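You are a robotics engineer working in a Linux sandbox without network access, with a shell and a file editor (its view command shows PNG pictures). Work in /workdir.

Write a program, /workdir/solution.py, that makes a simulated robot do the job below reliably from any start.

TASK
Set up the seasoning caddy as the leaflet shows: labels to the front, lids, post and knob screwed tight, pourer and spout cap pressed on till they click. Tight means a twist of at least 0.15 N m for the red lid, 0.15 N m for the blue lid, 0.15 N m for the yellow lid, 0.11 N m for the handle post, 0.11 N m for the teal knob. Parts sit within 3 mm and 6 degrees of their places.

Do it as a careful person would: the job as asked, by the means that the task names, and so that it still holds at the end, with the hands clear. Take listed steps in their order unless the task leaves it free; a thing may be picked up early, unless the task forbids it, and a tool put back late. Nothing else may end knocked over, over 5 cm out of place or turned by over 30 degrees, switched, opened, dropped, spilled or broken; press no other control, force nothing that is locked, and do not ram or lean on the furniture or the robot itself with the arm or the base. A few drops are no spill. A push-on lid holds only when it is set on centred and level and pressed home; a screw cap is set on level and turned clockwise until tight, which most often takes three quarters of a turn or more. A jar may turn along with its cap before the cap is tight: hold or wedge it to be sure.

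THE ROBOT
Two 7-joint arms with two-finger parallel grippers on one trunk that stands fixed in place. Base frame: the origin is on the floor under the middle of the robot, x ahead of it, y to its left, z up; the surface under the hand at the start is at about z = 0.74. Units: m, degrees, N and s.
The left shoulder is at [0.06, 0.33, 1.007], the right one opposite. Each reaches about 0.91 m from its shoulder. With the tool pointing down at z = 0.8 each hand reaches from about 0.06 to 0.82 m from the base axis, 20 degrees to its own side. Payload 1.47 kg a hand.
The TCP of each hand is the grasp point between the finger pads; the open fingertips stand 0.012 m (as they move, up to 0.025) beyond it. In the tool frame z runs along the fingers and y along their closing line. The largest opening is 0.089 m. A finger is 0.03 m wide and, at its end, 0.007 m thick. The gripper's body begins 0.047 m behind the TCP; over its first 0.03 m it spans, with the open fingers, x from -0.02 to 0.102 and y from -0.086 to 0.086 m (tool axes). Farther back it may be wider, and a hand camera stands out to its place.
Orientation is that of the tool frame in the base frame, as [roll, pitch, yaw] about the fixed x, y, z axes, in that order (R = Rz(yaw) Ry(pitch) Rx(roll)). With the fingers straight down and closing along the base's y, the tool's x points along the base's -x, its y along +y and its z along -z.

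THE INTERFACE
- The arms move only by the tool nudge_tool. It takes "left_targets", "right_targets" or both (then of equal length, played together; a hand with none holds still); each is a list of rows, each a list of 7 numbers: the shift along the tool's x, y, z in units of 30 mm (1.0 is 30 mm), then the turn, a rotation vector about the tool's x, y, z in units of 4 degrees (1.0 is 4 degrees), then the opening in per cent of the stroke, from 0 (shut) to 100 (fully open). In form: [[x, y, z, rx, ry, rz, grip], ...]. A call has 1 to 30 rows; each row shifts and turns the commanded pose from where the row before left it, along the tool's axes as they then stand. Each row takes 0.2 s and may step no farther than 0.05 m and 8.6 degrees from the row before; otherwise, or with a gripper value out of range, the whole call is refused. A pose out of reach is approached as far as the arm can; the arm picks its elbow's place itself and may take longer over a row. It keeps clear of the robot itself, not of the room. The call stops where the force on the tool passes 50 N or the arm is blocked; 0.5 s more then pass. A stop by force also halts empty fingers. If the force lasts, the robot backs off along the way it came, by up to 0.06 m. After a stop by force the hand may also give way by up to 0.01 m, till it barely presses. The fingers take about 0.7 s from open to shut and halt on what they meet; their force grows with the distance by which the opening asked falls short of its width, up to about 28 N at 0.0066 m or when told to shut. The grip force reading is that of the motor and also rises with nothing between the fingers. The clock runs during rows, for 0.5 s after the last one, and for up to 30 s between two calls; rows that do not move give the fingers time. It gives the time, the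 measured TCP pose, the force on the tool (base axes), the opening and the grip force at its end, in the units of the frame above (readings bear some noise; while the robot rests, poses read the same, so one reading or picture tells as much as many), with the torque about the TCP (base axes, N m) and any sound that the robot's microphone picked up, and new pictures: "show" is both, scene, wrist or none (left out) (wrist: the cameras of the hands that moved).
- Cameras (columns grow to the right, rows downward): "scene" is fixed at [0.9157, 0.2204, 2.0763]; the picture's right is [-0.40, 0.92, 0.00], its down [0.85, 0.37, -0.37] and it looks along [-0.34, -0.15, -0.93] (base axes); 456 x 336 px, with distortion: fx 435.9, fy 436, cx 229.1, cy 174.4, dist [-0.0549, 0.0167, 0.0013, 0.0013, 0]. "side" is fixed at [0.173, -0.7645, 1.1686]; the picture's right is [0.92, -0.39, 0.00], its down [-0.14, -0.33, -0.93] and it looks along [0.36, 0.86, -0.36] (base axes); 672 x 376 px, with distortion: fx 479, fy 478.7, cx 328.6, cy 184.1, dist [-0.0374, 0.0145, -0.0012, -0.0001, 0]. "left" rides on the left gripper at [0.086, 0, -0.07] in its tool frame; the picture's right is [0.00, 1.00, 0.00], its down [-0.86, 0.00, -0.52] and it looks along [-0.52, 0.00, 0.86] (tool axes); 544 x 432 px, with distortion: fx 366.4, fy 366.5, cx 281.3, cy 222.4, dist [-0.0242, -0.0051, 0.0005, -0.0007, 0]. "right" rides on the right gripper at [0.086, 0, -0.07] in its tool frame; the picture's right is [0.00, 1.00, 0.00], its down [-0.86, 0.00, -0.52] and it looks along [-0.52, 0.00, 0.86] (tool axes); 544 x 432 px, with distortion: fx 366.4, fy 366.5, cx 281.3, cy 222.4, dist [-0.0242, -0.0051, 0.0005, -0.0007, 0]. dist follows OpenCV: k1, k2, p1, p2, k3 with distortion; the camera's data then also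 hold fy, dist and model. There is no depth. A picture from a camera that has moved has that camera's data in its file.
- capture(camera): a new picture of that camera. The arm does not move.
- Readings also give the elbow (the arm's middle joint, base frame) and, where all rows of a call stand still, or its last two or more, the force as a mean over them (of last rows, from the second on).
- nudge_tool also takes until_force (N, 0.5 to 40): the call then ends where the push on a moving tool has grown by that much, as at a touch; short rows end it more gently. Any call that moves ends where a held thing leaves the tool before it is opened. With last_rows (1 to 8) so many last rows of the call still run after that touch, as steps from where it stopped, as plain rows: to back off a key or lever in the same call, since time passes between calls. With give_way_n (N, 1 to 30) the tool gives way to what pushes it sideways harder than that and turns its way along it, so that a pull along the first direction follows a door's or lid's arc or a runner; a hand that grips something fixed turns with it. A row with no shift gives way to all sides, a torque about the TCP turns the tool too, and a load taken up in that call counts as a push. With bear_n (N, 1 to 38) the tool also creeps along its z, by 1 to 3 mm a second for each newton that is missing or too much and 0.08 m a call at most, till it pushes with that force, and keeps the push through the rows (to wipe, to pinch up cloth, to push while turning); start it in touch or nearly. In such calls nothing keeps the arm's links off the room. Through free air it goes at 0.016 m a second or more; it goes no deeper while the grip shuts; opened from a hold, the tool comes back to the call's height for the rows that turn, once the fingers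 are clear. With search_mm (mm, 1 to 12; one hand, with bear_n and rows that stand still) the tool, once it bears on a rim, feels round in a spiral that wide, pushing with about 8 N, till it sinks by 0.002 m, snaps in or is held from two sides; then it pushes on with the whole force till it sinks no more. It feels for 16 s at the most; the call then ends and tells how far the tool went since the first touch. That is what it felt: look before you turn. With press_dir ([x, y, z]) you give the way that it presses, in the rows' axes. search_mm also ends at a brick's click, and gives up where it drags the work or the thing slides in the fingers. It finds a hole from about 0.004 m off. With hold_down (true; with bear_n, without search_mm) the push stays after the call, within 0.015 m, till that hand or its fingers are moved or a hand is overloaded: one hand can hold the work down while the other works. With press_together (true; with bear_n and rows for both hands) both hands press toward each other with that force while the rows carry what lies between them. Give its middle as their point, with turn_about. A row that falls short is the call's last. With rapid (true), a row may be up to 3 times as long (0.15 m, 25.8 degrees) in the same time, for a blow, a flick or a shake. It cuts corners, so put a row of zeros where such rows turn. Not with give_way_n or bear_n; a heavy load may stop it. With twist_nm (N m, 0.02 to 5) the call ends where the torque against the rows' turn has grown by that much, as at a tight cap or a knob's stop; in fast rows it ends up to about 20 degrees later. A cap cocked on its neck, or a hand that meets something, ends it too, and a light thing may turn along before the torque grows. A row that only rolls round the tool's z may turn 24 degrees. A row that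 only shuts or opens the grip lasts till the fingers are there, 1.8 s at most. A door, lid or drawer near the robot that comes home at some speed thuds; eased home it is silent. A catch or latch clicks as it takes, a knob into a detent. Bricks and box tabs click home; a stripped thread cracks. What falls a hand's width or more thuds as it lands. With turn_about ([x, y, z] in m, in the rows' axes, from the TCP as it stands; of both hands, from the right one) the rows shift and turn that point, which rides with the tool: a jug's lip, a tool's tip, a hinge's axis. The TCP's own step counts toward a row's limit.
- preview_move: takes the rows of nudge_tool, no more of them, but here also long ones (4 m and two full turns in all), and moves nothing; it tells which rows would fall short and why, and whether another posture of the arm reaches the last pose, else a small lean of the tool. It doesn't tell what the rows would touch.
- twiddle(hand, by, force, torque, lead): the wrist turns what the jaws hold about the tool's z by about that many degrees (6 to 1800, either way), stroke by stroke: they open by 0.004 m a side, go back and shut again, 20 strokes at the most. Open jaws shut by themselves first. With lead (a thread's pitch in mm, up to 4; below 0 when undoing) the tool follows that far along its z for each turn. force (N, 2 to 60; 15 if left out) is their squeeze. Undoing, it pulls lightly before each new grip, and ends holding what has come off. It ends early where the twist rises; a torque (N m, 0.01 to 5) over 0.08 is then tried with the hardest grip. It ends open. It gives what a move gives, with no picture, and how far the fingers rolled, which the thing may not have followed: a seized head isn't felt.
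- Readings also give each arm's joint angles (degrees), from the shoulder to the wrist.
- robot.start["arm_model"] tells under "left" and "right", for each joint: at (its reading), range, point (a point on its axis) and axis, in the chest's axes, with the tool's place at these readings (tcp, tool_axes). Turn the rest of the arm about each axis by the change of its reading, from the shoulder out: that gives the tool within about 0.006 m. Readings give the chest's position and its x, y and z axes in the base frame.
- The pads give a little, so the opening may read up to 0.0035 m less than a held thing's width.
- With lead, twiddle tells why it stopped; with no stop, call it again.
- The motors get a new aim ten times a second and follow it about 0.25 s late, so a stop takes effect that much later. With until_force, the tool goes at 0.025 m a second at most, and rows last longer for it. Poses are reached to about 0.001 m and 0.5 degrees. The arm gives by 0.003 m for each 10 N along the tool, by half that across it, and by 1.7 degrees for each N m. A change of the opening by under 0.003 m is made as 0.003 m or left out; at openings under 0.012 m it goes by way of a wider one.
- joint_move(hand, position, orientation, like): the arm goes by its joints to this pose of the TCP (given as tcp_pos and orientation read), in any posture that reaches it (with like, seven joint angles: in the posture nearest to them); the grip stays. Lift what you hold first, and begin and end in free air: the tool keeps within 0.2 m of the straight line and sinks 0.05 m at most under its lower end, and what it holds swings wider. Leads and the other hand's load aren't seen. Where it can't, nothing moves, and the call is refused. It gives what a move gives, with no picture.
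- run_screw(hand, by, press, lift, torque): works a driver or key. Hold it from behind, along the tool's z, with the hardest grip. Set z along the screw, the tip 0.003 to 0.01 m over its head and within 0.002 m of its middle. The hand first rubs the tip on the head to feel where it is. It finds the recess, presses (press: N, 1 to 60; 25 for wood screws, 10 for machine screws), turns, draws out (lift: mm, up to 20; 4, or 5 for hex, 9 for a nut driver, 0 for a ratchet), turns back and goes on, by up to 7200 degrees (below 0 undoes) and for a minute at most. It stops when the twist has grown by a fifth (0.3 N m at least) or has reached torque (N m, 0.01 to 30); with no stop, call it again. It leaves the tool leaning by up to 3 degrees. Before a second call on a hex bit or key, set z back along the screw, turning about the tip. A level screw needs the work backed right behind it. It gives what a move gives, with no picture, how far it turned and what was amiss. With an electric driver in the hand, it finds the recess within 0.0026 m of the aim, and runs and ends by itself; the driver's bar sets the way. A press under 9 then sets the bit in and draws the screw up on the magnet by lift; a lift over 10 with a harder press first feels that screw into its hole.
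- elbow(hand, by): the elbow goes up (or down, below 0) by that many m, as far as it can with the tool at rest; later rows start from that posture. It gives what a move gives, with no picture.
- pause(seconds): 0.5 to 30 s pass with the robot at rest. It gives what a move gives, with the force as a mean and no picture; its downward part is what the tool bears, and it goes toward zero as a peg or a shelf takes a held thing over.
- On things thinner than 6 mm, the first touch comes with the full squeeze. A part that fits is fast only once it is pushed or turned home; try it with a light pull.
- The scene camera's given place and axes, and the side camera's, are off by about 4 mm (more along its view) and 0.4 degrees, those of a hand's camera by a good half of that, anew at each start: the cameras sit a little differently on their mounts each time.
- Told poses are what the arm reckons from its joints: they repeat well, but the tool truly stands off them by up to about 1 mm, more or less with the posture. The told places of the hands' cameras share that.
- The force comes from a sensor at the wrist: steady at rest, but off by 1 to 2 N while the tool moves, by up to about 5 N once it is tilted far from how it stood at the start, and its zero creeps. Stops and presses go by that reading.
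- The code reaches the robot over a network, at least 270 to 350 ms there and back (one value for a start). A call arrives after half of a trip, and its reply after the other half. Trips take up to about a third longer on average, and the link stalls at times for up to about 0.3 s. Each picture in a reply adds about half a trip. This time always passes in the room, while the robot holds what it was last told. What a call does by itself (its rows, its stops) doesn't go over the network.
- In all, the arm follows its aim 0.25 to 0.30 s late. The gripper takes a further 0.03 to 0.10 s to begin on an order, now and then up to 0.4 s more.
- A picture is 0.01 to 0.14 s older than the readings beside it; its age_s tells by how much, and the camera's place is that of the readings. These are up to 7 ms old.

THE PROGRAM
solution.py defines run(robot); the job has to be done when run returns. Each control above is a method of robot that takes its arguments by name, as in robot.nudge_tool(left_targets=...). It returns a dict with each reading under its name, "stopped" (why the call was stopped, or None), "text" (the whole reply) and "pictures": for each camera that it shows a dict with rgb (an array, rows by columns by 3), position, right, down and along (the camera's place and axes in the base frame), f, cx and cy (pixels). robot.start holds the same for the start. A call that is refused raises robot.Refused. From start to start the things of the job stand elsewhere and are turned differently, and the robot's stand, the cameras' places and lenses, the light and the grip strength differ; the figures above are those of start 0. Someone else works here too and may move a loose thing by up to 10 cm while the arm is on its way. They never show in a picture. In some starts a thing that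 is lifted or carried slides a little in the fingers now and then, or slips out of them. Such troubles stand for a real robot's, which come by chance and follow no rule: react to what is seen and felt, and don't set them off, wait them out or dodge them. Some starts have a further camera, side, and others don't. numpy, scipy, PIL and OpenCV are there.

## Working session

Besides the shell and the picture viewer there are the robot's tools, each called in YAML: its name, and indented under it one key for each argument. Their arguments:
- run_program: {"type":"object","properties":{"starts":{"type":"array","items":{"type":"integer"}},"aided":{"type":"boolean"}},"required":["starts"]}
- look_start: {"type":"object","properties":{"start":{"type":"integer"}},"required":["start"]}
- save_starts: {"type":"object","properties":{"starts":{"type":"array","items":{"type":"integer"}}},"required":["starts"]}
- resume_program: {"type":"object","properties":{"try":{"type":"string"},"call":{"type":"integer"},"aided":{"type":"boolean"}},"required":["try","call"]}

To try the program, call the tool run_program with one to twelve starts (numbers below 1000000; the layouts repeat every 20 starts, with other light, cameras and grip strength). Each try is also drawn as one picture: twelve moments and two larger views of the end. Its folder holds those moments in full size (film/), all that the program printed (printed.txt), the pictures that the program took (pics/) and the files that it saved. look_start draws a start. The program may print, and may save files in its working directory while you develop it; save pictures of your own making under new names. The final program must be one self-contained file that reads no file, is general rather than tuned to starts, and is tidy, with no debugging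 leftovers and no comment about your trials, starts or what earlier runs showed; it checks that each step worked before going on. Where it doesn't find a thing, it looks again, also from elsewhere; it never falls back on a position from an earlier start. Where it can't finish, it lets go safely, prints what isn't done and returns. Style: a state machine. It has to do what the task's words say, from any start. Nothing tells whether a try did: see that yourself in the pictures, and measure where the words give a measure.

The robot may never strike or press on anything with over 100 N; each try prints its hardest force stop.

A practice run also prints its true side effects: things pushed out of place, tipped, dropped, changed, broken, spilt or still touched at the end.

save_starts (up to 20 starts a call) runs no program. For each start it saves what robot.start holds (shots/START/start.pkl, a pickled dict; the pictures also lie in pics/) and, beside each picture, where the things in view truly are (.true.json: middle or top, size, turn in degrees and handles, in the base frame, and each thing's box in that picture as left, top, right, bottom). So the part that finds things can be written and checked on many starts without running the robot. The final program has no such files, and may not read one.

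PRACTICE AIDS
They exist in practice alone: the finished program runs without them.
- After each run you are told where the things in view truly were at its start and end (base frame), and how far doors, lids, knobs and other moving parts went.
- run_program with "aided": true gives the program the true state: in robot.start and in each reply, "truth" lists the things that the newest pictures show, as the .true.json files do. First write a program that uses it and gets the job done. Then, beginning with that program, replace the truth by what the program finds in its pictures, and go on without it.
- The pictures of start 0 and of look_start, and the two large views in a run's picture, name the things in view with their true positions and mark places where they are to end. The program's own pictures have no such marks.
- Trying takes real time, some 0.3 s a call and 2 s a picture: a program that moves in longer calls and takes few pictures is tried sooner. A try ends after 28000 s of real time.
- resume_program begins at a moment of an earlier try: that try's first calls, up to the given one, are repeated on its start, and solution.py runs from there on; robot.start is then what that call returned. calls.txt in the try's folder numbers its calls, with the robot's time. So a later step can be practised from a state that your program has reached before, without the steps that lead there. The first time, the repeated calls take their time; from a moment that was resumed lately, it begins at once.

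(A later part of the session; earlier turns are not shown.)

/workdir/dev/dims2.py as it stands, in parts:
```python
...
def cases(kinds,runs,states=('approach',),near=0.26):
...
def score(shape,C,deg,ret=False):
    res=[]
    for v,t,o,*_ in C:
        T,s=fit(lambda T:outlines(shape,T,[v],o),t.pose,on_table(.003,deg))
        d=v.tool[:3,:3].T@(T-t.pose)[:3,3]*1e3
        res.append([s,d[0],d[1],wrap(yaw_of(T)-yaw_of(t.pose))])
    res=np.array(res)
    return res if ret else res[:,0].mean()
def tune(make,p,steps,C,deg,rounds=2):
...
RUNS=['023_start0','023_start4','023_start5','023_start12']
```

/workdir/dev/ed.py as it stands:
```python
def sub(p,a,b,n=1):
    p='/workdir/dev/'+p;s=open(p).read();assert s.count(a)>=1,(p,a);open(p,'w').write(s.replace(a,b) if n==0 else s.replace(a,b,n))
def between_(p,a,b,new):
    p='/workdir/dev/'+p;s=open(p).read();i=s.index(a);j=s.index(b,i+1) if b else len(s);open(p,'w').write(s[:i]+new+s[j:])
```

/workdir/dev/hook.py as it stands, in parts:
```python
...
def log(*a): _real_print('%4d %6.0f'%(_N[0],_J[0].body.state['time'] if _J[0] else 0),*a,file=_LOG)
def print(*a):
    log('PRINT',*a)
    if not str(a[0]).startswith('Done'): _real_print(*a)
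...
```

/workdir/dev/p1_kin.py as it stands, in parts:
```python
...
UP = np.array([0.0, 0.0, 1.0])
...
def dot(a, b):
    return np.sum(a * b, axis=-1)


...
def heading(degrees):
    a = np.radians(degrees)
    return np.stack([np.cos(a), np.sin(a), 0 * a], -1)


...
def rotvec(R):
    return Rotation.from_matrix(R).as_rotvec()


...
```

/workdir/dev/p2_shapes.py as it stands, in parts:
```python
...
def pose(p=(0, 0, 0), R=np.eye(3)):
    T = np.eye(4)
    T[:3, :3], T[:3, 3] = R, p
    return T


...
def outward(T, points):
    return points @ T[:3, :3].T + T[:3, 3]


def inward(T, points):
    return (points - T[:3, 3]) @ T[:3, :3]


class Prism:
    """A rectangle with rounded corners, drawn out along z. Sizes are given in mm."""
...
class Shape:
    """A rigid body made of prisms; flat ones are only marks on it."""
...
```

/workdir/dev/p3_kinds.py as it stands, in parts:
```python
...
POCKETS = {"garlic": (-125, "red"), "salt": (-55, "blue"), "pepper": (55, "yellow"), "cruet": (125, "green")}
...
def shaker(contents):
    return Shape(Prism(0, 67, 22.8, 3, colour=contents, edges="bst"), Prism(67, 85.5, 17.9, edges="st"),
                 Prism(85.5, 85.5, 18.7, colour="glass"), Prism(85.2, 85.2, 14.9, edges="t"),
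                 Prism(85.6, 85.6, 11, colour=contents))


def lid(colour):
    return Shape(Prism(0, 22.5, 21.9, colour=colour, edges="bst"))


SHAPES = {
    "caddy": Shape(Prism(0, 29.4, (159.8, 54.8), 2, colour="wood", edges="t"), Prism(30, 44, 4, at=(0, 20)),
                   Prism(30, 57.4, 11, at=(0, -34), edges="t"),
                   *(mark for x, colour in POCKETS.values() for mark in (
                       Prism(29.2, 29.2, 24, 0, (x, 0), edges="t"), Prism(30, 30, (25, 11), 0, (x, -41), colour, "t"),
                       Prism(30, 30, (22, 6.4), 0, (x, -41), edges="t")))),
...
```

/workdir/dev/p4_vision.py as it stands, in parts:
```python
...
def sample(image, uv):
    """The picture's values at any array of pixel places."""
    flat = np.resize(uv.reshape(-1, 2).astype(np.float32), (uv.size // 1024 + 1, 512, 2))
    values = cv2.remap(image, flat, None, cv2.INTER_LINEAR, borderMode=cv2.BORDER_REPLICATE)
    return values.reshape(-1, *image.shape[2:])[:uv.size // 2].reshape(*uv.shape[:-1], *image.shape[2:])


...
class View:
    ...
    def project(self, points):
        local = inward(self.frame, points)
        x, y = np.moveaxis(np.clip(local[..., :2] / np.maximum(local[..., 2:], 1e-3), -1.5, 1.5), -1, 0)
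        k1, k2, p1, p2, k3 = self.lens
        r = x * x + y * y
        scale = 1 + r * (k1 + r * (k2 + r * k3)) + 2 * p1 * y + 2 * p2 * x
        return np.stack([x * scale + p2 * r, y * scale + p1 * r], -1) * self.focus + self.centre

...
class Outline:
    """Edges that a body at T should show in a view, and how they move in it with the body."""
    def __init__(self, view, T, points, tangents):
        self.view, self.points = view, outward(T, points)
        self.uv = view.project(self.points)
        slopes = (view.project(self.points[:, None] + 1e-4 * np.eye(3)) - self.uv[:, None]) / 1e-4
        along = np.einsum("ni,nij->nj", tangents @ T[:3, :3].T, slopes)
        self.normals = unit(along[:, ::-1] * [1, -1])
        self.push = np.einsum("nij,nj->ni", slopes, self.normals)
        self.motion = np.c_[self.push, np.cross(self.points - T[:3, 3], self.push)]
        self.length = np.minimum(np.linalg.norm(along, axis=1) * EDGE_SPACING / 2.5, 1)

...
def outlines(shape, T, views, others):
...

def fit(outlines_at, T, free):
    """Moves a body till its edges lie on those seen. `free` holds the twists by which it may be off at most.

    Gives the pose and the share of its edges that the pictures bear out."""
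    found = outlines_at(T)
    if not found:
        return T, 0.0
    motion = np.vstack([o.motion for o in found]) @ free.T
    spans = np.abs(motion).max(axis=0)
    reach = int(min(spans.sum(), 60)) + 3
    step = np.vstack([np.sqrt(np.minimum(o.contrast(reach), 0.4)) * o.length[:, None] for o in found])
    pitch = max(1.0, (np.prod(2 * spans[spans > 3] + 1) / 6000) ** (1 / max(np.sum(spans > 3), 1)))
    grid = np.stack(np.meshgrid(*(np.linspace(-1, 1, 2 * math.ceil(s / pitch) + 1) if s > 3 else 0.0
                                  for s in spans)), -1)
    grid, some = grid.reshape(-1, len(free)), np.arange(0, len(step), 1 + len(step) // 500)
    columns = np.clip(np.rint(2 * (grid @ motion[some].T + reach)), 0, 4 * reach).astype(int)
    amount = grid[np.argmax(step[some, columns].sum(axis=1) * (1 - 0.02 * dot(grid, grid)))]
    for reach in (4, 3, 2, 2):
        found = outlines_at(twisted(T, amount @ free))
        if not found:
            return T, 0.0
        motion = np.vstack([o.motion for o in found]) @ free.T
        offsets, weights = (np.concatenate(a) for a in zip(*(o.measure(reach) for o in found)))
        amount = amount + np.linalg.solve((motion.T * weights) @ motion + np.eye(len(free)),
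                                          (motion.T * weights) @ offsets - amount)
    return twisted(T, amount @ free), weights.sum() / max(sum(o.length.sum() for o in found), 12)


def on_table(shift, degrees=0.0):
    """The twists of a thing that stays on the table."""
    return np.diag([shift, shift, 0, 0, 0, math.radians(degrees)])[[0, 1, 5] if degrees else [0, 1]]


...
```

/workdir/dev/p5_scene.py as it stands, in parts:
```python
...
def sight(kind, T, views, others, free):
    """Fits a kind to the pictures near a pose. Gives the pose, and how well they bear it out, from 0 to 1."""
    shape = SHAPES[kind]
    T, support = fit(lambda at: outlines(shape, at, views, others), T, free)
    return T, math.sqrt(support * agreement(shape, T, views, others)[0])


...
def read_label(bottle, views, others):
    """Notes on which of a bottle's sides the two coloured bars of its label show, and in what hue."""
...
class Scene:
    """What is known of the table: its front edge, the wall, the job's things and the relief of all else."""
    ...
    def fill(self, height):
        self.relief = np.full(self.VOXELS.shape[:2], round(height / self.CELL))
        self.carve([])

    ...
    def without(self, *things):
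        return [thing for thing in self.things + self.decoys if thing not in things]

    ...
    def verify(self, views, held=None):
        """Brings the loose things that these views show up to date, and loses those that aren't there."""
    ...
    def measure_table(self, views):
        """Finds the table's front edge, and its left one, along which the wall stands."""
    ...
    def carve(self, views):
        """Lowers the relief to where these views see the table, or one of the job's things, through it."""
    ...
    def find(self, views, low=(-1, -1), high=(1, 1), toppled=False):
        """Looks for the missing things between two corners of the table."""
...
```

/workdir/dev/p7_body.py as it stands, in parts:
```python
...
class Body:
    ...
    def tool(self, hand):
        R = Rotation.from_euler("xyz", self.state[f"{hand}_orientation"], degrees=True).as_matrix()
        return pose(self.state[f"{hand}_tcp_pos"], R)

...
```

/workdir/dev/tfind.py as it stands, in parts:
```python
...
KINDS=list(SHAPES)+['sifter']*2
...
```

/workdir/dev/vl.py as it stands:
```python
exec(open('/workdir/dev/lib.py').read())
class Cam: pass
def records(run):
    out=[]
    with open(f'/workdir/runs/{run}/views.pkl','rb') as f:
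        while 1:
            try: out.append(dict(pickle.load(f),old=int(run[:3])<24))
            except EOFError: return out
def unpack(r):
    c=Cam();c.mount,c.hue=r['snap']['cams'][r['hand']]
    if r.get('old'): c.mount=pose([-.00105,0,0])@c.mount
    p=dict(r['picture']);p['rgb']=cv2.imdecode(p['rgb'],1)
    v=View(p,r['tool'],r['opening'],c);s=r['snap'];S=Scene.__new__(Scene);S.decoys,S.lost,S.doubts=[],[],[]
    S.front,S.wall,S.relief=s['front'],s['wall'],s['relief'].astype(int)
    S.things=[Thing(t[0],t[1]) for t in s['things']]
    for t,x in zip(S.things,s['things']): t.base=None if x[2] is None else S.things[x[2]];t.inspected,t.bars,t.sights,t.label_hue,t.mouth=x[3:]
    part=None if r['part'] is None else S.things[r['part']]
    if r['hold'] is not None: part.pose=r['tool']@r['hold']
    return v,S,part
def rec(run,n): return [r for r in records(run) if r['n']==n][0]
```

View /workdir/pics/m.png

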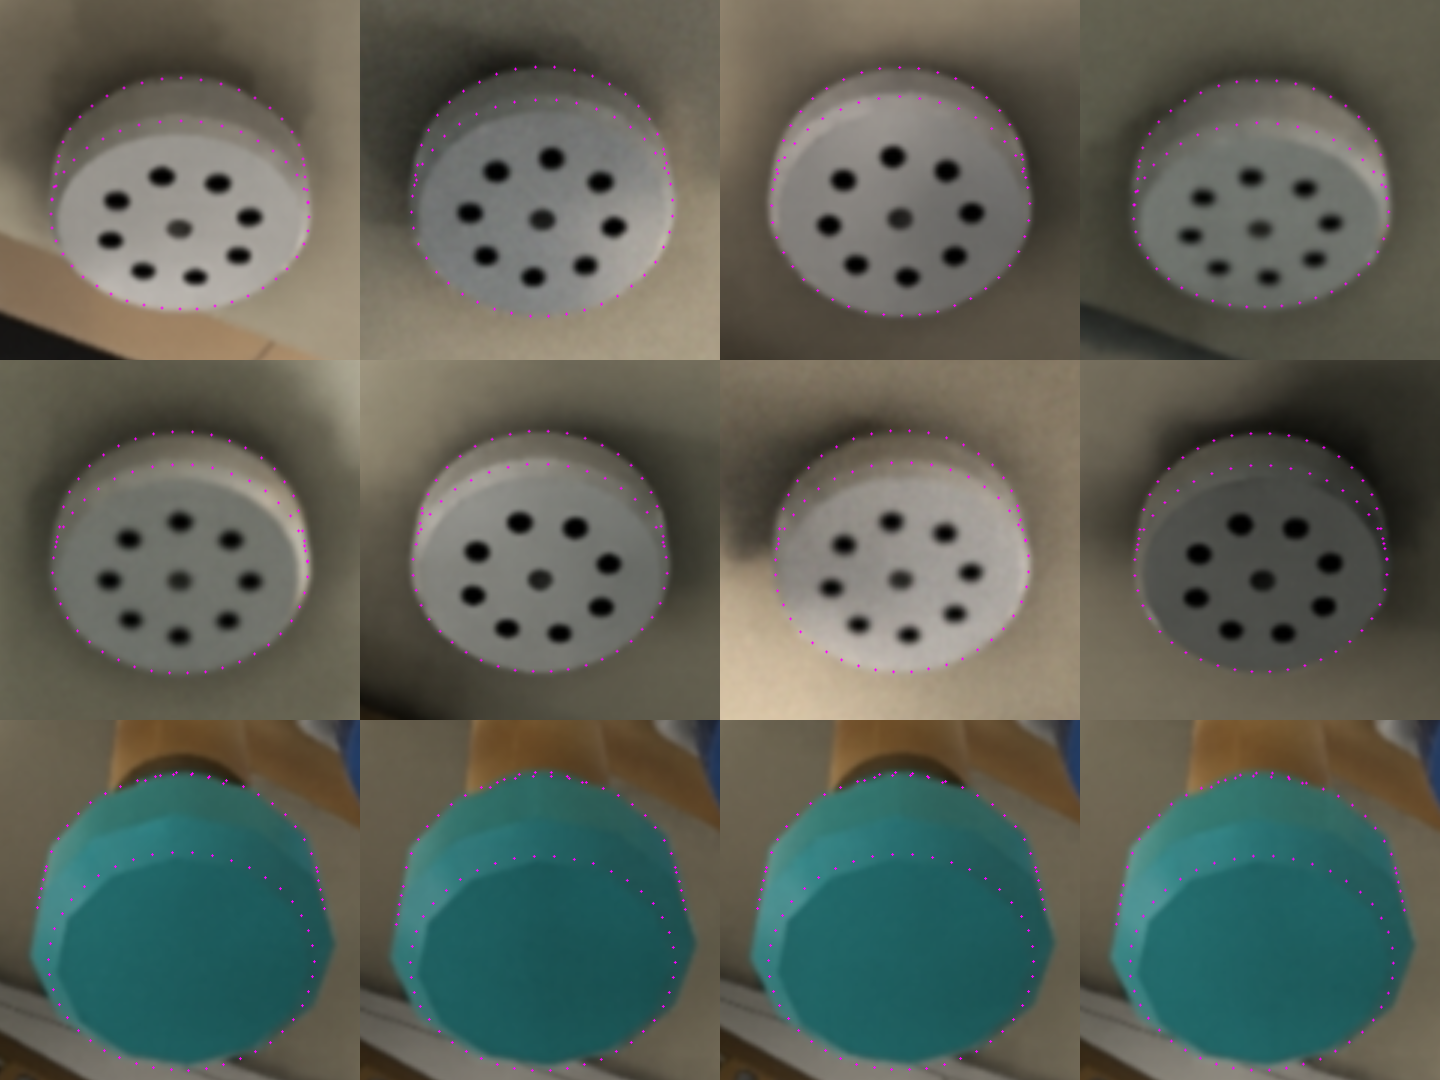

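```bash
cd /workdir && export OMP_NUM_THREADS=1 OPENBLAS_NUM_THREADS=1 && cat > /tmp/a.py <<'E'
exec(open('/workdir/dev/dims2.py').read())
ST=('approach','check','inspect','seat','set_down')
def go(kinds,make,p,st,deg=0,near=.3,f=lambda c:True):
    C=[c for c in cases(kinds,RUNS,ST,near) if f(c)][:30];r=score(SHAPES[kinds[0]],C,deg,True);print(kinds,len(C),'now',r.mean(0),r.std(0));tune(make,p,st,C,deg)
low=lambda c:c[1].pose[2,3]<.745
if sys.argv[1]=='a':
  go(['sifter'],lambda b,t,r,r2,h:Shape(Prism(0,b,14),Prism(b,t,r,edges='bs'),Prism(t,17,r2,edges='t'),Prism(17,17,h,edges='t')),[7.5,15,17.1,16.2,1.7],[.6,.6,.3,.3,.2],near=.3,f=low)
  go(['sifter'],lambda b,t,r,r2,h:Shape(Prism(0,b,14),Prism(b,t,r,edges='bs'),Prism(t,17,r2,edges='t'),Prism(17,17,h,edges='t')),[7.5,15,17.1,16.2,1.7],[.6,.6,.3,.3,.2],near=.3,f=lambda c:not low(c))
else:
  go(['knob'],lambda a,b,c,d,e,f,g:Shape(Prism(0,a,b,edges='bs'),Prism(c,d,e,edges='bs'),Prism(d,f,g,edges='t')),[16,12.9,17.5,29,20.4,34,16.8],[1,.3,.6,.6,.3,.6,.4],f=low)
  go(['knob'],lambda a,b,c,d,e,f,g:Shape(Prism(0,a,b,edges='bs'),Prism(c,d,e,edges='bst'),Prism(d,f,g,edges='t')),[16,12.9,17.5,29,20.4,34,16.8],[1,.3,.6,.6,.3,.6,.4])
E
python3 /tmp/a.py a & python3 /tmp/a.py b > /tmp/o; wait; cat /tmp/o
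```

```text
['sifter'] 25 now [ 0.44  0.48 -0.09  0.  ] [0.11 0.84 0.57 0.  ]
[ 7.5  15.   17.55 16.2   1.6 ] 0.644 mean [ 0.64  0.24 -0.11  0.  ] sd [0.08 1.   0.37 0.  ] max [0.75 3.75 0.75 0.  ]
['sifter'] 30 now [0.14 0.11 0.01 0.  ] [0.19 0.3  0.27 0.  ]
[ 7.5 15.  17.7 16.2  1.6] 0.204 mean [ 0.2  -0.16  0.    0.  ] sd [0.28 0.29 0.15 0.  ] max [0.65 0.91 0.49 0.  ]
['knob'] 4 now [ 0.32 -0.77 -0.6   0.  ] [0.06 0.41 0.46 0.  ]
[16.   13.05 17.5  29.   20.4  33.7  16.6 ] 0.506 mean [ 0.51 -0.38 -0.06  0.  ] sd [0.07 0.56 0.3  0.  ] max [0.63 0.97 0.55 0.  ]
['knob'] 15 now [ 0.3  -0.68 -0.4   0.  ] [0.06 0.57 0.38 0.  ]
[16.   13.2  16.6  29.6  20.55 33.7  16.6 ] 0.475 mean [ 0.48 -0.74 -0.2   0.  ] sd [0.06 0.53 0.25 0.  ] max [0.62 1.73 0.68 0.  ]
```

```bash
cd /workdir && cat > /tmp/e.py <<'E'
exec(open('/workdir/dev/ed.py').read())
between_('p3_kinds.py','def shaker(','def lid(','''def shaker(contents):
    return Shape(Prism(0, 4, 21), Prism(4, 65.8, 22.65, 3.5, colour=contents, edges="bst"),
                 Prism(65.8, 85.5, 17.75, edges="st"), Prism(85.5, 85.5, 18.7, colour="glass"),
                 Prism(85.2, 85.2, 14.6, edges="t"), Prism(85.6, 85.6, 11, colour=contents))


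''')
between_('p3_kinds.py','    "cruet": Shape','    "post": Shape','''    "cruet": Shape(Prism(0, 2.5, 21), Prism(2.5, 77.5, 22.55, 5, colour="sauce", edges="bst"),
                   Prism(77.5, 94, 15, colour="sauce"), Prism(94, 110, 12.15, colour="tan", edges="st"),
                   Prism(110, 112, 8.5, edges="t")),
''')
between_('p3_kinds.py','    "knob": Shape','}\n# The turn','''    "knob": Shape(Prism(0, 17, 13.1, colour="teal", edges="bs"), Prism(17.5, 29.3, 20.4, colour="teal", edges="bs"),
                  Prism(29.3, 33.8, 16.6, colour="teal", edges="t")),
    "pourer": Shape(Prism(0, 16.7, 15.9, colour="green", edges="bst"), Prism(16.7, 38, 4.5, edges="s")),
    "red lid": lid("red"), "blue lid": lid("blue"), "yellow lid": lid("yellow"),
    "sifter": Shape(Prism(0, 7.5, 14), Prism(7.5, 15, 17.5, colour="white", edges="bs"),
                    Prism(15, 17, 16.2, colour="white", edges="t"), Prism(17, 17, 1.6, edges="t")),
    "cap": Shape(Prism(0, 18.8, 8.8, colour="black", edges="bst"), Prism(18.8, 22, 6, colour="black", edges="t")),
''')
E
python3 /tmp/e.py; cat dev/tfind.py dev/data.py
```

```text
exec(open('/workdir/dev/lib.py').read())
import time
KINDS=list(SHAPES)+['sifter']*2
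for s in map(int,sys.argv[1:]):
    V,TH=load_views(s);t0=time.time()
    S=Scene(.46);S.measure_table(V);F=S.find(KINDS,V,(0,-1),(1,1));t1=time.time();o=[];L=[]
    for t in F:
        t.pose,sc=sight(t.kind,t.pose,V,S.without(t),on_table(.003,6*(t.kind in PERIODS or tilt_of(t.pose)>45)))
        if t.kind in POCKETS: read_label(t,V,S.without(t))
        m=min((x for x in TH if x.kind==t.kind),key=lambda x:np.linalg.norm(outward(x.pose,x.shape.middle)-t.middle))
        e=np.linalg.norm(outward(m.pose,m.shape.middle)-t.middle)*1e3
        dy=wrap(yaw_of(t.pose)-yaw_of(m.pose),PERIODS.get(t.kind,1))
        if e>6 or abs(dy)>8*(1+99*(t.kind=='spoon')) or abs(tilt_of(t.pose)-tilt_of(m.pose))>10 or sc<.35: o.append('%s e%.0f dy%.0f sc%.2f'%(t.kind,e,dy,sc))
        if t.kind in POCKETS:
            ks=label_sides(t);k=ks[0];kt=int(round(wrap(yaw_of(m.pose)-yaw_of(t.pose))/90))%4
            L.append((np.delete(t.bars,kt).max(),t.bars[kt] if t.sights[kt]>.4 else 9))
            if t.label_hue.any() and t.kind!='cruet' and max(CONTENTS,key=lambda k:t.label_hue@unit(COLOURS[POCKETS[k][1]][:2]))!=t.kind: o.append('colour %s %s'%(t.kind,t.label_hue))
            if len(ks)>1: o.append(t.kind[0]+str(len(ks))+'?'+'!'*(kt not in ks))
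            elif abs(wrap(yaw_of(t.pose)+90*k-yaw_of(m.pose)))>30: o.append('WRONG LABEL %s %s %s'%(t.kind,'',''))
    S.carve(V)
    print(s,len(F),'front %.3f wall %.3f'%(S.front,S.wall),'bare %.2f lab %.2f'%(max(l[0] for l in L),min(l[1] for l in L)),o,flush=True)
    pickle.dump((S.front,S.wall,S.relief,[(t.kind,t.pose) for t in F]),open(f'/workdir/data/scene{s}.pkl','wb'))
import pickle,sys,numpy as np
sys.path.insert(0,'/workdir/dev')
SHORT={'bamboo caddy base':'caddy','garlic shaker':'garlic','salt shaker':'salt','pepper shaker':'pepper','oyster sauce cruet':'cruet','sifter top':'sifter','red lid':'red lid','blue lid':'blue lid','yellow lid':'yellow lid','green pourer':'pourer','black spout cap':'cap','handle post':'post','teal knob':'knob','teal spice spoon':'spoon'}
def survey(i):
    d=pickle.load(open(f'/workdir/data/survey{i}.pkl','rb'));T={}
    for v in d:
        for t in v[3] or []: T[(t['name'],tuple(t['centre']))]=dict(t,kind=SHORT[t['name']])
    return d,list(T.values())
```

```bash
cd /workdir && python3 - <<'E'
s=open('dev/tfind.py').read()
s=s.replace("S=Scene(.46);S.measure_table(V);F=S.find(KINDS,V,(0,-1),(1,1));t1=time.time();o=[];L=[]","S=Scene();S.measure_table(V);S.find(V);S.verify(V);F=S.things;t1=time.time();o=[];L=[]")
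s=s.replace("        t.pose,sc=sight(","        _,sc=sight(").replace("        if t.kind in POCKETS: read_label(t,V,S.without(t))\n","").replace("    S.carve(V)","    S.fill(.28);S.carve(V)").replace("sc<.35","sc<.4")
open('dev/tfind.py','w').write(s)
E
export OMP_NUM_THREADS=1 OPENBLAS_NUM_THREADS=1; time (python3 dev/tfind.py 0 1 2 3 4 5 6 7 8 9 & python3 dev/tfind.py 10 11 12 13 14 15 16 17 18 19 > /tmp/o; wait; cat /tmp/o)
```

```text
0 16 front 0.347 wall 0.498 bare 0.03 lab 0.71 []
1 16 front 0.245 wall 0.498 bare 0.05 lab 0.47 ['s3?', 'p2?', 'cruet e1 dy-0 sc0.34', 'c3?']
2 16 front 0.345 wall 0.500 bare 0.02 lab 0.36 ['p2?', 'cruet e2 dy1 sc0.38', 'c3?']
3 16 front 0.247 wall 0.546 bare 0.04 lab 0.58 ['s2?', 'g3?']
4 16 front 0.297 wall 0.548 bare 0.03 lab 0.25 ['s2?']
5 16 front 0.347 wall 0.598 bare 0.04 lab 0.64 []
6 16 front 0.345 wall 0.498 bare 0.02 lab 0.71 ['s2?', 'c3?']
7 16 front 0.297 wall 0.498 bare 0.03 lab 9.00 ['s3?', 'g2?', 'p2?']
8 16 front 0.197 wall 0.550 bare 0.01 lab 0.89 ['g3?', 's3?', 'p2?']
9 16 front 0.195 wall 0.546 bare 0.03 lab 9.00 ['g3?', 'c2?', 'p2?']
10 16 front 0.197 wall 0.498 bare 0.02 lab 0.47 ['p2?', 'c2?']
11 16 front 0.197 wall 0.550 bare 0.04 lab 0.37 ['g2?', 'cruet e0 dy0 sc0.38', 'c2?']
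12 16 front 0.247 wall 0.548 bare 0.03 lab 0.29 ['p2?', 'g3?']
13 16 front 0.197 wall 0.548 bare 0.02 lab 0.33 ['cruet e2 dy-2 sc0.35']
14 16 front 0.195 wall 0.548 bare 0.04 lab 0.44 ['cap e3 dy0 sc0.49', 'p2?', 'c3?']
15 16 front 0.245 wall 0.498 bare 0.03 lab 9.00 ['g2?', 'spoon e2 dy139 sc0.40']
16 16 front 0.195 wall 0.498 bare 0.02 lab 0.41 ['p3?', 'cruet e1 dy-0 sc0.39', 'c2?']
17 16 front 0.347 wall 0.498 bare 0.04 lab 0.56 ['p2?', 'cap e2 dy0 sc0.43']
18 16 front 0.297 wall 0.600 bare 0.03 lab 0.51 ['p3?', 'c3?']
19 16 front 0.195 wall 0.598 bare 0.07 lab 0.51 ['s2?', 'c2?']
real	4m22.459s
user	8m32.425s
sys	0m0.934s
```

```bash
cd /workdir && tail -22 runs/023_start12/log.txt | cut -c1-170; sed -n 110,135p runs/023_start0/log.txt | cut -c1-150; grep -c . runs/023_start0/calls.txt; grep -E "PRINT|search" runs/023_start4/log.txt | cut -c1-120 | head -30
```

```text
 553   1263     nudge_tool {'bear_n': 7}  [] z 0.8899 op 0.0312 F [-2. -0.  9.] Mz 0.03
 554   1277     nudge_tool {'bear_n': 10, 'search_mm': 6} stopped in row 3 (right hand): it sank and bears again, or is held fro [] z 0.8812 op 0.0312 F [-1. -0.  0.] Mz 
 555   1278     hold off 0.6 x 3.4 z 23.3 err [4.5 3.9 5.9] tilt 0.9/7.0 dyaw -0.0
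 555   1278 PRINT Trouble in 'seat': the pourer doesn't go into the cruet
 555   1278 recover pourer right
 557   1282 choose pourer right
 557   1282 carry pourer right
 560   1286 seat pourer right tilt 1 yaw 37 q [ 22.  15.   5. 107.  -2.  60.  -9.]
 561   1288     hold off 0.7 x 3.8 z 22.8 err [4.7 3.9 5.9] tilt 0.6/8.0 dyaw -0.0
 561   1288     refit cruet 0.47 shown 0.12 moved [0.4 0.8] err [-1.4 -0.3 -0.3] tilt 0.0/0.0 dyaw -1.6
 563   1292     nudge_tool {'until_force': 5} stopped in row 9 (right hand): the force on the tool changed by as muc [] z 0.8894 op 0.0312 F [-1.  1.  0.] Mz 0.04
 564   1293     nudge_tool {'bear_n': 7}  [] z 0.8895 op 0.0312 F [-2. -1.  8.] Mz 0.02
 565   1306     nudge_tool {'bear_n': 10, 'search_mm': 6} stopped in row 3 (right hand): it sank and bears again, or is held fro [] z 0.8818 op 0.0312 F [-1.  0.  1.] Mz 
 566   1307     hold off 1.7 x 3.9 z 23.2 err [4.1 3.7 5.5] tilt 1.5/8.0 dyaw 0.0
 566   1307 PRINT Trouble in 'seat': the pourer doesn't go into the cruet
 566   1307 recover pourer right
 568   1311 choose pourer right
 568   1311 give_up pourer right
 568   1311 carry pourer right
 568   1311 PRINT Could not set the pourer down: no way on with the pourer
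 568   1311 finish pourer right
 571   1317 PRINT Not done: pourer on the cruet, cap on the pourer, post on the caddy, knob on the post, spoon on the caddy.
 186    372 choose sifter right
 186    372 inspect sifter right
 186    372 plan sifter right
 198    405     refit sifter 0.26 shown 1.95 moved [0. 0.] err [163.6   2.3 -87.8] tilt 0.0/0.0 dyaw -0.0
 198    405 PRINT Trouble in 'plan': no way to take the sifter to its place
 198    405 recover sifter right
 199    407 choose sifter right
 199    407 inspect sifter right
 199    407 plan sifter right
 199    407 approach sifter left tilt 0 yaw 30 q [  0.   9.   4. 136.  -1.  36.  35.]
 207    420     refit sifter 0.75 shown 0.65 moved [ 2.1 -0.7] err [0.4 0.7 0.1] tilt 0.0/0.0 dyaw 0.0
 209    425     refit sifter 0.54 shown 0.59 moved [ 0.3 -0.1] err [0.7 0.6 0.1] tilt 0.0/0.0 dyaw 0.0
 209    425     refit sifter 0.54 shown 0.59 moved [ 0. -0.] err [0.7 0.6 0.1] tilt 0.0/0.0 dyaw 0.0
 211    429     nudge_tool {'until_force': 4.0}  [] z 0.7740 op 0.0524 F [-0.  0. -0.] Mz 0.00
 211    429 grasp sifter left
 214    434     hold off 0.4 x -0.5 z 34.8 err [ 0.5  0.6 -0.6] tilt 0.0/0.0 dyaw -0.0
 214    434 carry sifter left
 217    441     MISS [ 0.5 -1.1 -0.1]
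 218    442 seat sifter left tilt 0 yaw 59 q [19. 30. -0. 87.  0. 63. 78.]
 219    443     hold off 3.1 x -2.3 z 36.3 err [ 0.1 -0.1 -2.4] tilt 4.5/0.0 dyaw 0.0
 219    443     refit garlic 0.46 shown 0.44 moved [ 0.7 -0.5] err [ 0.3  1.1 -0.3] tilt 0.0/0.0 dyaw -1.8
 221    448     nudge_tool {'until_force': 5} stopped in row 14 (left hand): the force on the tool changed by as muc [] z 0.8636 op 0.0347 F [-1. -0. 
 223    451 check sifter left
 224    452     refit garlic 0.50 shown 0.04 moved [-0.1  0.2] err [ 0.2  0.3 -0.3] tilt 0.0/0.0 dyaw -2.2
 224    452     check sifter 0.58 [0.7 1.2 0.8] err [0.9 1.6 1. ] tilt 0.0/0.0 dyaw -0.0
 224    452 PRINT Done: sifter on the garlic.
396
  76    160 PRINT Done: pepper on the caddy.
  99    207 PRINT Trouble in 'seat': the cruet doesn't go into the caddy
 118    239 PRINT Done: cruet on the caddy.
 163    337 PRINT Done: garlic on the caddy.
 184    383 PRINT Done: salt on the caddy.
 204    423 PRINT Done: sifter on the salt.
 228    470 PRINT Trouble in 'check': the sifter isn't on the garlic
 229    472 search sifter right
 254    529 PRINT Trouble in 'plan': no way to take the sifter to its place
 266    556 PRINT Trouble in 'grasp': the fingers don't have the sifter by its width
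 281    590 PRINT Trouble in 'grasp': the fingers don't have the sifter by its width
 295    628 PRINT Trouble in 'plan': no way to take the sifter to its place
 318    684 PRINT Trouble in 'plan': no way to take the sifter to its place
 332    723 PRINT Trouble in 'plan': no way to take the sifter to its place
 345    760 PRINT Trouble in 'plan': no way to take the sifter to its place
 366    813 PRINT Trouble in 'plan': no way to take the sifter to its place
 381    853 PRINT Trouble in 'plan': no way to take the sifter to its place
 394    890 PRINT Trouble in 'plan': no way to take the sifter to its place
 407    926 PRINT Trouble in 'plan': no way to take the sifter to its place
 421    965 PRINT Trouble in 'plan': no way to take the sifter to its place
 434   1001 PRINT Trouble in 'plan': no way to take the sifter to its place
 439   1010 PRINT Not done: sifter on the garlic, sifter on the pepper, red lid on the garlic, blue lid on the salt, yel
```

```bash
cd /workdir && cat > /tmp/e.py <<'E'
exec(open('/workdir/dev/ed.py').read())
sub('p4_vision.py','''        self.view, self.points = view, outward(T, points)
''','''        self.view, self.points, self.tangents = view, outward(T, points), tangents
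''')
sub('p4_vision.py','''def fit(outlines_at''','''def imprint(shape, T, view, others):
    """A placed shape's clear edges just where a view shows them, as points and directions in the shape's frame."""
    for outline in outlines(shape, T, [view], others):
        offsets, clear = outline.offsets(3)
        points = outline.points + outline.push * (offsets / dot(outline.push, outline.push))[:, None]
        kept = (clear > 0.4) & (np.abs(offsets) < 3)
        if kept.any():
            return inward(T, points[kept]), outline.tangents[kept]
    return None


def fit(outlines_at''')
E
python3 /tmp/e.py; cat > /tmp/a.py <<'E'
exec(open('/workdir/dev/dims2.py').read())
for run in RUNS:
    E=None
    for r in records(run):
        if r['hold'] is None or r['part'] is None: continue
        v,S,p=unpack(r);tool=v.tool
        if r['state']=='grasp':
            H=pose([-.00105,0,0])@r['hold'];E=imprint(p.shape,tool@H,v,S.without(p));n=0
            t0=min((x for x in r['truth'] if x['kind']==p.kind),key=lambda x:np.linalg.norm(p.middle-x['centre']));c0=inward(tool,np.array(t0['centre']));continue
        n+=1
        if n>2: continue
        P=tool@H;sl=np.array([np.r_[UP,0,0,0],np.r_[np.cross(tool[:3,1],UP),0,0,0],np.r_[np.cross(tool[:3,1],(P-tool)[:3,3]),tool[:3,1]]]);o=[]
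        for free in ((.0003,.0003,.002),(.015,.0005,.005),(.015,.008,.2)):
            T,s=fit(lambda at:[Outline(v,at,*E)],P,sl*np.array(free)[:,None])
            o.append('%.2f %s %4.1f'%(s,(inward(tool,outward(T,p.shape.middle))-inward(tool,outward(P,p.shape.middle)))[[0,2]].round(4)*1e3,np.degrees(np.linalg.norm(rotvec(T[:3,:3]@P[:3,:3].T)))))
        t=min((x for x in r['truth'] if x['kind']==p.kind),key=lambda x:np.linalg.norm(p.middle-x['centre']))
        print(run[4:],r['n'],p.kind,len(E[0]),' | '.join(o),'true',((inward(tool,np.array(t['centre']))-c0)*1e3)[[0,2]].round(0))
E
export OMP_NUM_THREADS=1 OPENBLAS_NUM_THREADS=1; python3 /tmp/a.py
```

```text
start0 70 salt 111 0.70 [0.1 0. ]  0.1 | 0.69 [0.  0.1]  0.1 | 0.69 [0.  0.1]  0.2 true [1. 0.]
start0 92 garlic 108 0.56 [ 0.2 -0. ]  0.1 | 0.58 [0.2 0.1]  0.2 | 0.59 [0.1 0.2]  0.3 true [ 0. -0.]
start0 115 cruet 76 0.34 [0.  0.1]  0.0 | 0.31 [-0.   0.2]  0.0 | 0.45 [-0.5  0.3]  1.7 true [0. 0.]
start0 142 pepper 121 0.56 [-0. -0.]  0.0 | 0.56 [-0. -0.]  0.1 | 0.56 [-0.  -0.1]  0.1 true [0. 0.]
start0 167 sifter 57 0.75 [-0.  0.]  0.0 | 0.75 [-0.1  0.1]  0.0 | 0.75 [-0.3  0.3]  0.2 true [0. 0.]
start0 219 sifter 55 0.75 [ 0. -0.]  0.0 | 0.75 [ 0.1 -0.1]  0.0 | 0.75 [ 0.1 -0.1]  0.1 true [-1. -0.]
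start4 71 pepper 122 0.59 [-0.  0.]  0.0 | 0.58 [-0.   0.1]  0.1 | 0.59 [-0.   0.1]  0.2 true [-0. -0.]
start4 91 cruet 69 0.45 [-0.1  0. ]  0.0 | 0.45 [-0.1  0. ]  0.0 | 0.44 [-0.2  0.1]  0.1 true [-0.  0.]
start4 95 cruet 69 0.41 [-0.1  0.1]  0.0 | 0.44 [-0.1  0.1]  0.0 | 0.43 [ 0.5 -5.9]  2.6 true [-1.  0.]
start4 139 salt 104 0.18 [-0.1  0.1]  0.0 | 0.51 [0.  6.1]  0.1 | 0.31 [-0.1  5.3]  1.3 true [1. 6.]
start4 158 garlic 103 0.68 [ 0.1 -0. ]  0.1 | 0.68 [ 0.1 -0. ]  0.1 | 0.68 [ 0.1 -0. ]  0.1 true [-0. -0.]
start4 179 salt 67 0.65 [ 0.1 -0. ]  0.0 | 0.67 [0.1 0. ]  0.1 | 0.68 [0.1 0.1]  0.3 true [ 1. -0.]
start4 199 sifter 55 0.77 [-0.   0.1]  0.0 | 0.78 [-0.1  0.1]  0.0 | 0.77 [0.  0.1]  0.3 true [-0.  1.]
start4 223 sifter 52 0.78 [-0.  0.]  0.0 | 0.78 [-0.1  0. ]  0.0 | 0.79 [-0.1  0.1]  0.1 true [1. 0.]
start5 72 pepper 123 0.57 [ 0.1 -0. ]  0.1 | 0.59 [0.1 0.1]  0.3 | 0.59 [0.1 0.2]  0.3 true [-0.  0.]
start5 92 salt 111 0.78 [ 0. -0.]  0.0 | 0.78 [ 0. -0.]  0.0 | 0.78 [ 0. -0.]  0.0 true [-1.  0.]
start5 114 garlic 105 0.71 [ 0.2 -0. ]  0.1 | 0.74 [0.1 0.1]  0.2 | 0.74 [0.1 0.2]  0.3 true [ 0. -0.]
start5 135 cruet 75 0.50 [ 0.1 -0. ]  0.1 | 0.54 [ 0.2 -0.1]  0.2 | 0.54 [ 0.1 -1.5]  1.3 true [-0. -0.]
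start5 139 cruet 75 0.19 [-0.2 -0. ]  0.0 | 0.31 [-1.2 15.5]  0.0 | 0.32 [-0.3  5.4]  7.2 true [-0.  0.]
start5 183 sifter 49 0.83 [0. 0.]  0.0 | 0.83 [-0.  0.]  0.0 | 0.84 [0. 0.]  0.2 true [ 0. -0.]
start5 187 sifter 49 0.48 [-0.1 -0. ]  0.0 | 0.49 [-0.3  0.1]  0.1 | 0.73 [ 0.3 -0.1]  2.9 true [0. 0.]
start5 219 sifter 42 0.75 [0. 0.]  0.0 | 0.75 [ 0.1 -0.1]  0.0 | 0.75 [ 0.1 -0. ]  0.3 true [-0.  0.]
start5 264 sifter 53 0.79 [ 0. -0.]  0.0 | 0.79 [ 0.2 -0.2]  0.0 | 0.79 [ 0.3 -0.3]  0.1 true [0. 0.]
start5 284 yellow lid 46 0.74 [-0.   0.1]  0.0 | 0.75 [-0.1  0.1]  0.1 | 0.75 [-0.2  0.2]  0.5 true [-0.  0.]
start5 309 blue lid 55 0.76 [-0. -0.]  0.0 | 0.76 [-0. -0.]  0.0 | 0.76 [ 0. -0.]  0.1 true [ 1. -1.]
start5 337 red lid 56 0.80 [0. 0.]  0.0 | 0.80 [-0.  0.]  0.0 | 0.80 [-0.  0.]  0.1 true [-0. -0.]
start5 373 pourer 49 0.68 [0. 0.]  0.0 | 0.67 [0. 0.]  0.0 | 0.68 [ 0.1 -0.1]  0.3 true [-0. -1.]
start5 415 cap 27 0.80 [0. 0.]  0.0 | 0.80 [0. 0.]  0.0 | 0.81 [-0.  0.]  0.1 true [ 0. -0.]
start5 459 post 86 0.63 [0. 0.]  0.0 | 0.63 [-0.  0.]  0.0 | 0.63 [-0.  0.]  0.0 true [ 0. -0.]
start5 478 post 88 0.61 [ 0. -0.]  0.0 | 0.60 [0. 0.]  0.0 | 0.60 [-0.   0.1]  0.1 true [-0. -0.]
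start5 521 knob 71 0.76 [ 0. -0.]  0.0 | 0.77 [ 0.  -0.1]  0.0 | 0.76 [ 0.1 -0.1]  0.1 true [ 0. -1.]
start5 559 knob 18 0.30 [0.  0.1]  0.0 | 0.15 [1.1 8.3]  0.0 | 0.34 [-0.5  8.5]  9.0 true [0. 1.]
start5 620 spoon 81 0.78 [-0. -0.]  0.0 | 0.78 [ 0. -0.]  0.0 | 0.78 [ 0.1 -0.3]  0.2 true [-0.  0.]
start5 624 spoon 81 0.19 [-0. -0.]  0.0 | 0.19 [ 0. -0.]  0.0 | 0.19 [ 0.1 -0.1]  0.0 true [ 0. -0.]
start12 70 salt 109 0.67 [ 0.1 -0. ]  0.1 | 0.69 [0.1 0.1]  0.2 | 0.69 [0.1 0.1]  0.3 true [ 1. -1.]
start12 74 salt 109 0.61 [ 0.1 -0.1]  0.0 | 0.61 [ 0.1 -0.1]  0.1 | 0.62 [ 0.1 -0.1]  0.1 true [ 0. -1.]
start12 156 pepper 81 0.39 [ 0.1 -0. ]  0.0 | 0.48 [0.3 0.5]  0.1 | 0.48 [0.3 0.7]  0.1 true [-1.  0.]
start12 201 cruet 80 0.57 [-0.1 -0. ]  0.1 | 0.61 [-0.1  0. ]  0.3 | 0.67 [0.1 0.2]  0.6 true [-1.  0.]
start12 228 garlic 127 0.67 [ 0.1 -0. ]  0.1 | 0.68 [0.1 0. ]  0.2 | 0.69 [0.1 0.1]  0.3 true [0. 0.]
start12 232 garlic 127 0.63 [ 0.2 -0.1]  0.1 | 0.65 [ 0.2 -0. ]  0.2 | 0.66 [0.2 0.3]  0.6 true [0. 0.]
start12 281 sifter 50 0.79 [0. 0.]  0.0 | 0.79 [0. 0.]  0.0 | 0.79 [0. 0.]  0.0 true [-0.  0.]
start12 305 sifter 54 0.67 [0. 0.]  0.0 | 0.67 [-0.   0.1]  0.0 | 0.67 [-0.   0.1]  0.1 true [1. 0.]
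start12 335 sifter 55 0.60 [ 0. -0.]  0.0 | 0.61 [-0. -0.]  0.1 | 0.62 [-0.1  0.1]  0.4 true [-1. -0.]
start12 339 sifter 55 0.60 [-0. -0.]  0.0 | 0.61 [ 0.  -0.1]  0.0 | 0.61 [ 0.1 -0.1]  0.2 true [-1.  0.]
start12 358 red lid 52 0.73 [ 0. -0.]  0.0 | 0.72 [ 0.  -0.1]  0.0 | 0.73 [ 0.1 -0.1]  0.3 true [1. 0.]
start12 383 yellow lid 46 0.69 [ 0.1 -0.1]  0.0 | 0.69 [ 0.1 -0.1]  0.0 | 0.68 [ 0.2 -0.2]  0.1 true [-0. -0.]
start12 421 blue lid 48 0.79 [-0.  0.]  0.0 | 0.80 [-0.   0.1]  0.0 | 0.79 [-0.1  0.1]  0.0 true [ 0. -0.]
start12 425 blue lid 48 0.65 [ 0. -0.]  0.0 | 0.66 [ 0. -0.]  0.0 | 0.65 [ 0.1 -0. ]  0.0 true [-0. -0.]
start12 490 pourer 48 0.75 [0. 0.]  0.0 | 0.75 [-0.   0.1]  0.0 | 0.75 [-0.2  0.3]  0.3 true [-0. -1.]
start12 495 pourer 48 0.63 [-0. -0.]  0.0 | 0.63 [-0. -0.]  0.1 | 0.71 [-0.2 -0.1]  1.5 true [-1. -1.]
```

```bash
cd /workdir && cat > /tmp/a.py <<'E'
exec(open('/workdir/dev/dims2.py').read())
def holes(T,view):
    angles=np.arange(0.0,360.0,7.5)
    ring=outward(T,0.0098*heading(angles)+0.017*UP)
    shade=np.log(sample(view.image,view.project(ring)).mean(axis=1)+8)
    return abs(np.mean(shade*np.exp(8j*np.radians(angles))))
D=collections.defaultdict(list)
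for run in RUNS:
    R=records(run)
    for r,nx in zip(R,R[1:]):
        if r['part'] is None: continue
        if (r['state']=='approach' and nx['state']!='approach') or r['state']=='check':
            v,S,p=unpack(r)
            c=[x for x in r['truth'] if x['kind']==p.kind];e=min([np.linalg.norm(p.middle-x['centre']) for x in c]+[1])
            T,s=sight(p.kind,p.pose,[v],S.without(p),on_table(.006 if r['state']=='approach' else .003,12*(p.kind in POCKETS)))
            D[r['state'],p.kind,bool(e<.012)].append('%.2f'%s+('/%.2f'%holes(T,v) if p.kind=='sifter' else ''))
for k in sorted(D): print(k,*D[k])
E
export OMP_NUM_THREADS=1 OPENBLAS_NUM_THREADS=1; python3 /tmp/a.py
```

```text
('approach', 'blue lid', True) 0.54 0.55
('approach', 'cap', True) 0.70 0.69
('approach', 'cruet', True) 0.45 0.48 0.42 0.49
('approach', 'garlic', False) 0.11
('approach', 'garlic', True) 0.62 0.63 0.66 0.54
('approach', 'knob', False) 0.26
('approach', 'knob', True) 0.67 0.70 0.68
('approach', 'pepper', True) 0.34 0.52 0.41 0.49
('approach', 'post', True) 0.73 0.78
('approach', 'pourer', True) 0.52 0.56 0.60
('approach', 'red lid', True) 0.66 0.57
('approach', 'salt', True) 0.54 0.63 0.63 0.63 0.48
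('approach', 'sifter', False) 0.36/0.01 0.01/0.00
('approach', 'sifter', True) 0.54/0.66 0.65/0.60 0.74/0.62 0.56/0.46 0.73/0.63 0.55/0.63 0.66/0.59 0.51/0.44 0.70/0.58 0.69/0.40
('approach', 'spoon', True) 0.60
('approach', 'yellow lid', True) 0.65 0.57
('check', 'blue lid', True) 0.61 0.57
('check', 'cap', True) 0.67
('check', 'cruet', True) 0.59 0.47 0.47 0.55 0.46
('check', 'garlic', True) 0.55 0.59 0.64 0.55
('check', 'knob', True) 0.63 0.35
('check', 'pepper', True) 0.41 0.58 0.51 0.48
('check', 'post', True) 0.71
('check', 'pourer', True) 0.59
('check', 'red lid', True) 0.66 0.60
('check', 'salt', True) 0.56 0.60 0.61 0.58
('check', 'sifter', True) 0.52/0.65 0.68/0.61 0.72/0.57 0.54/0.47 0.68/0.63 0.65/0.61 0.74/0.69 0.54/0.44 0.60/0.62 0.33/0.01
('check', 'spoon', False) 0.23 0.00
('check', 'yellow lid', True) 0.70 0.59
```

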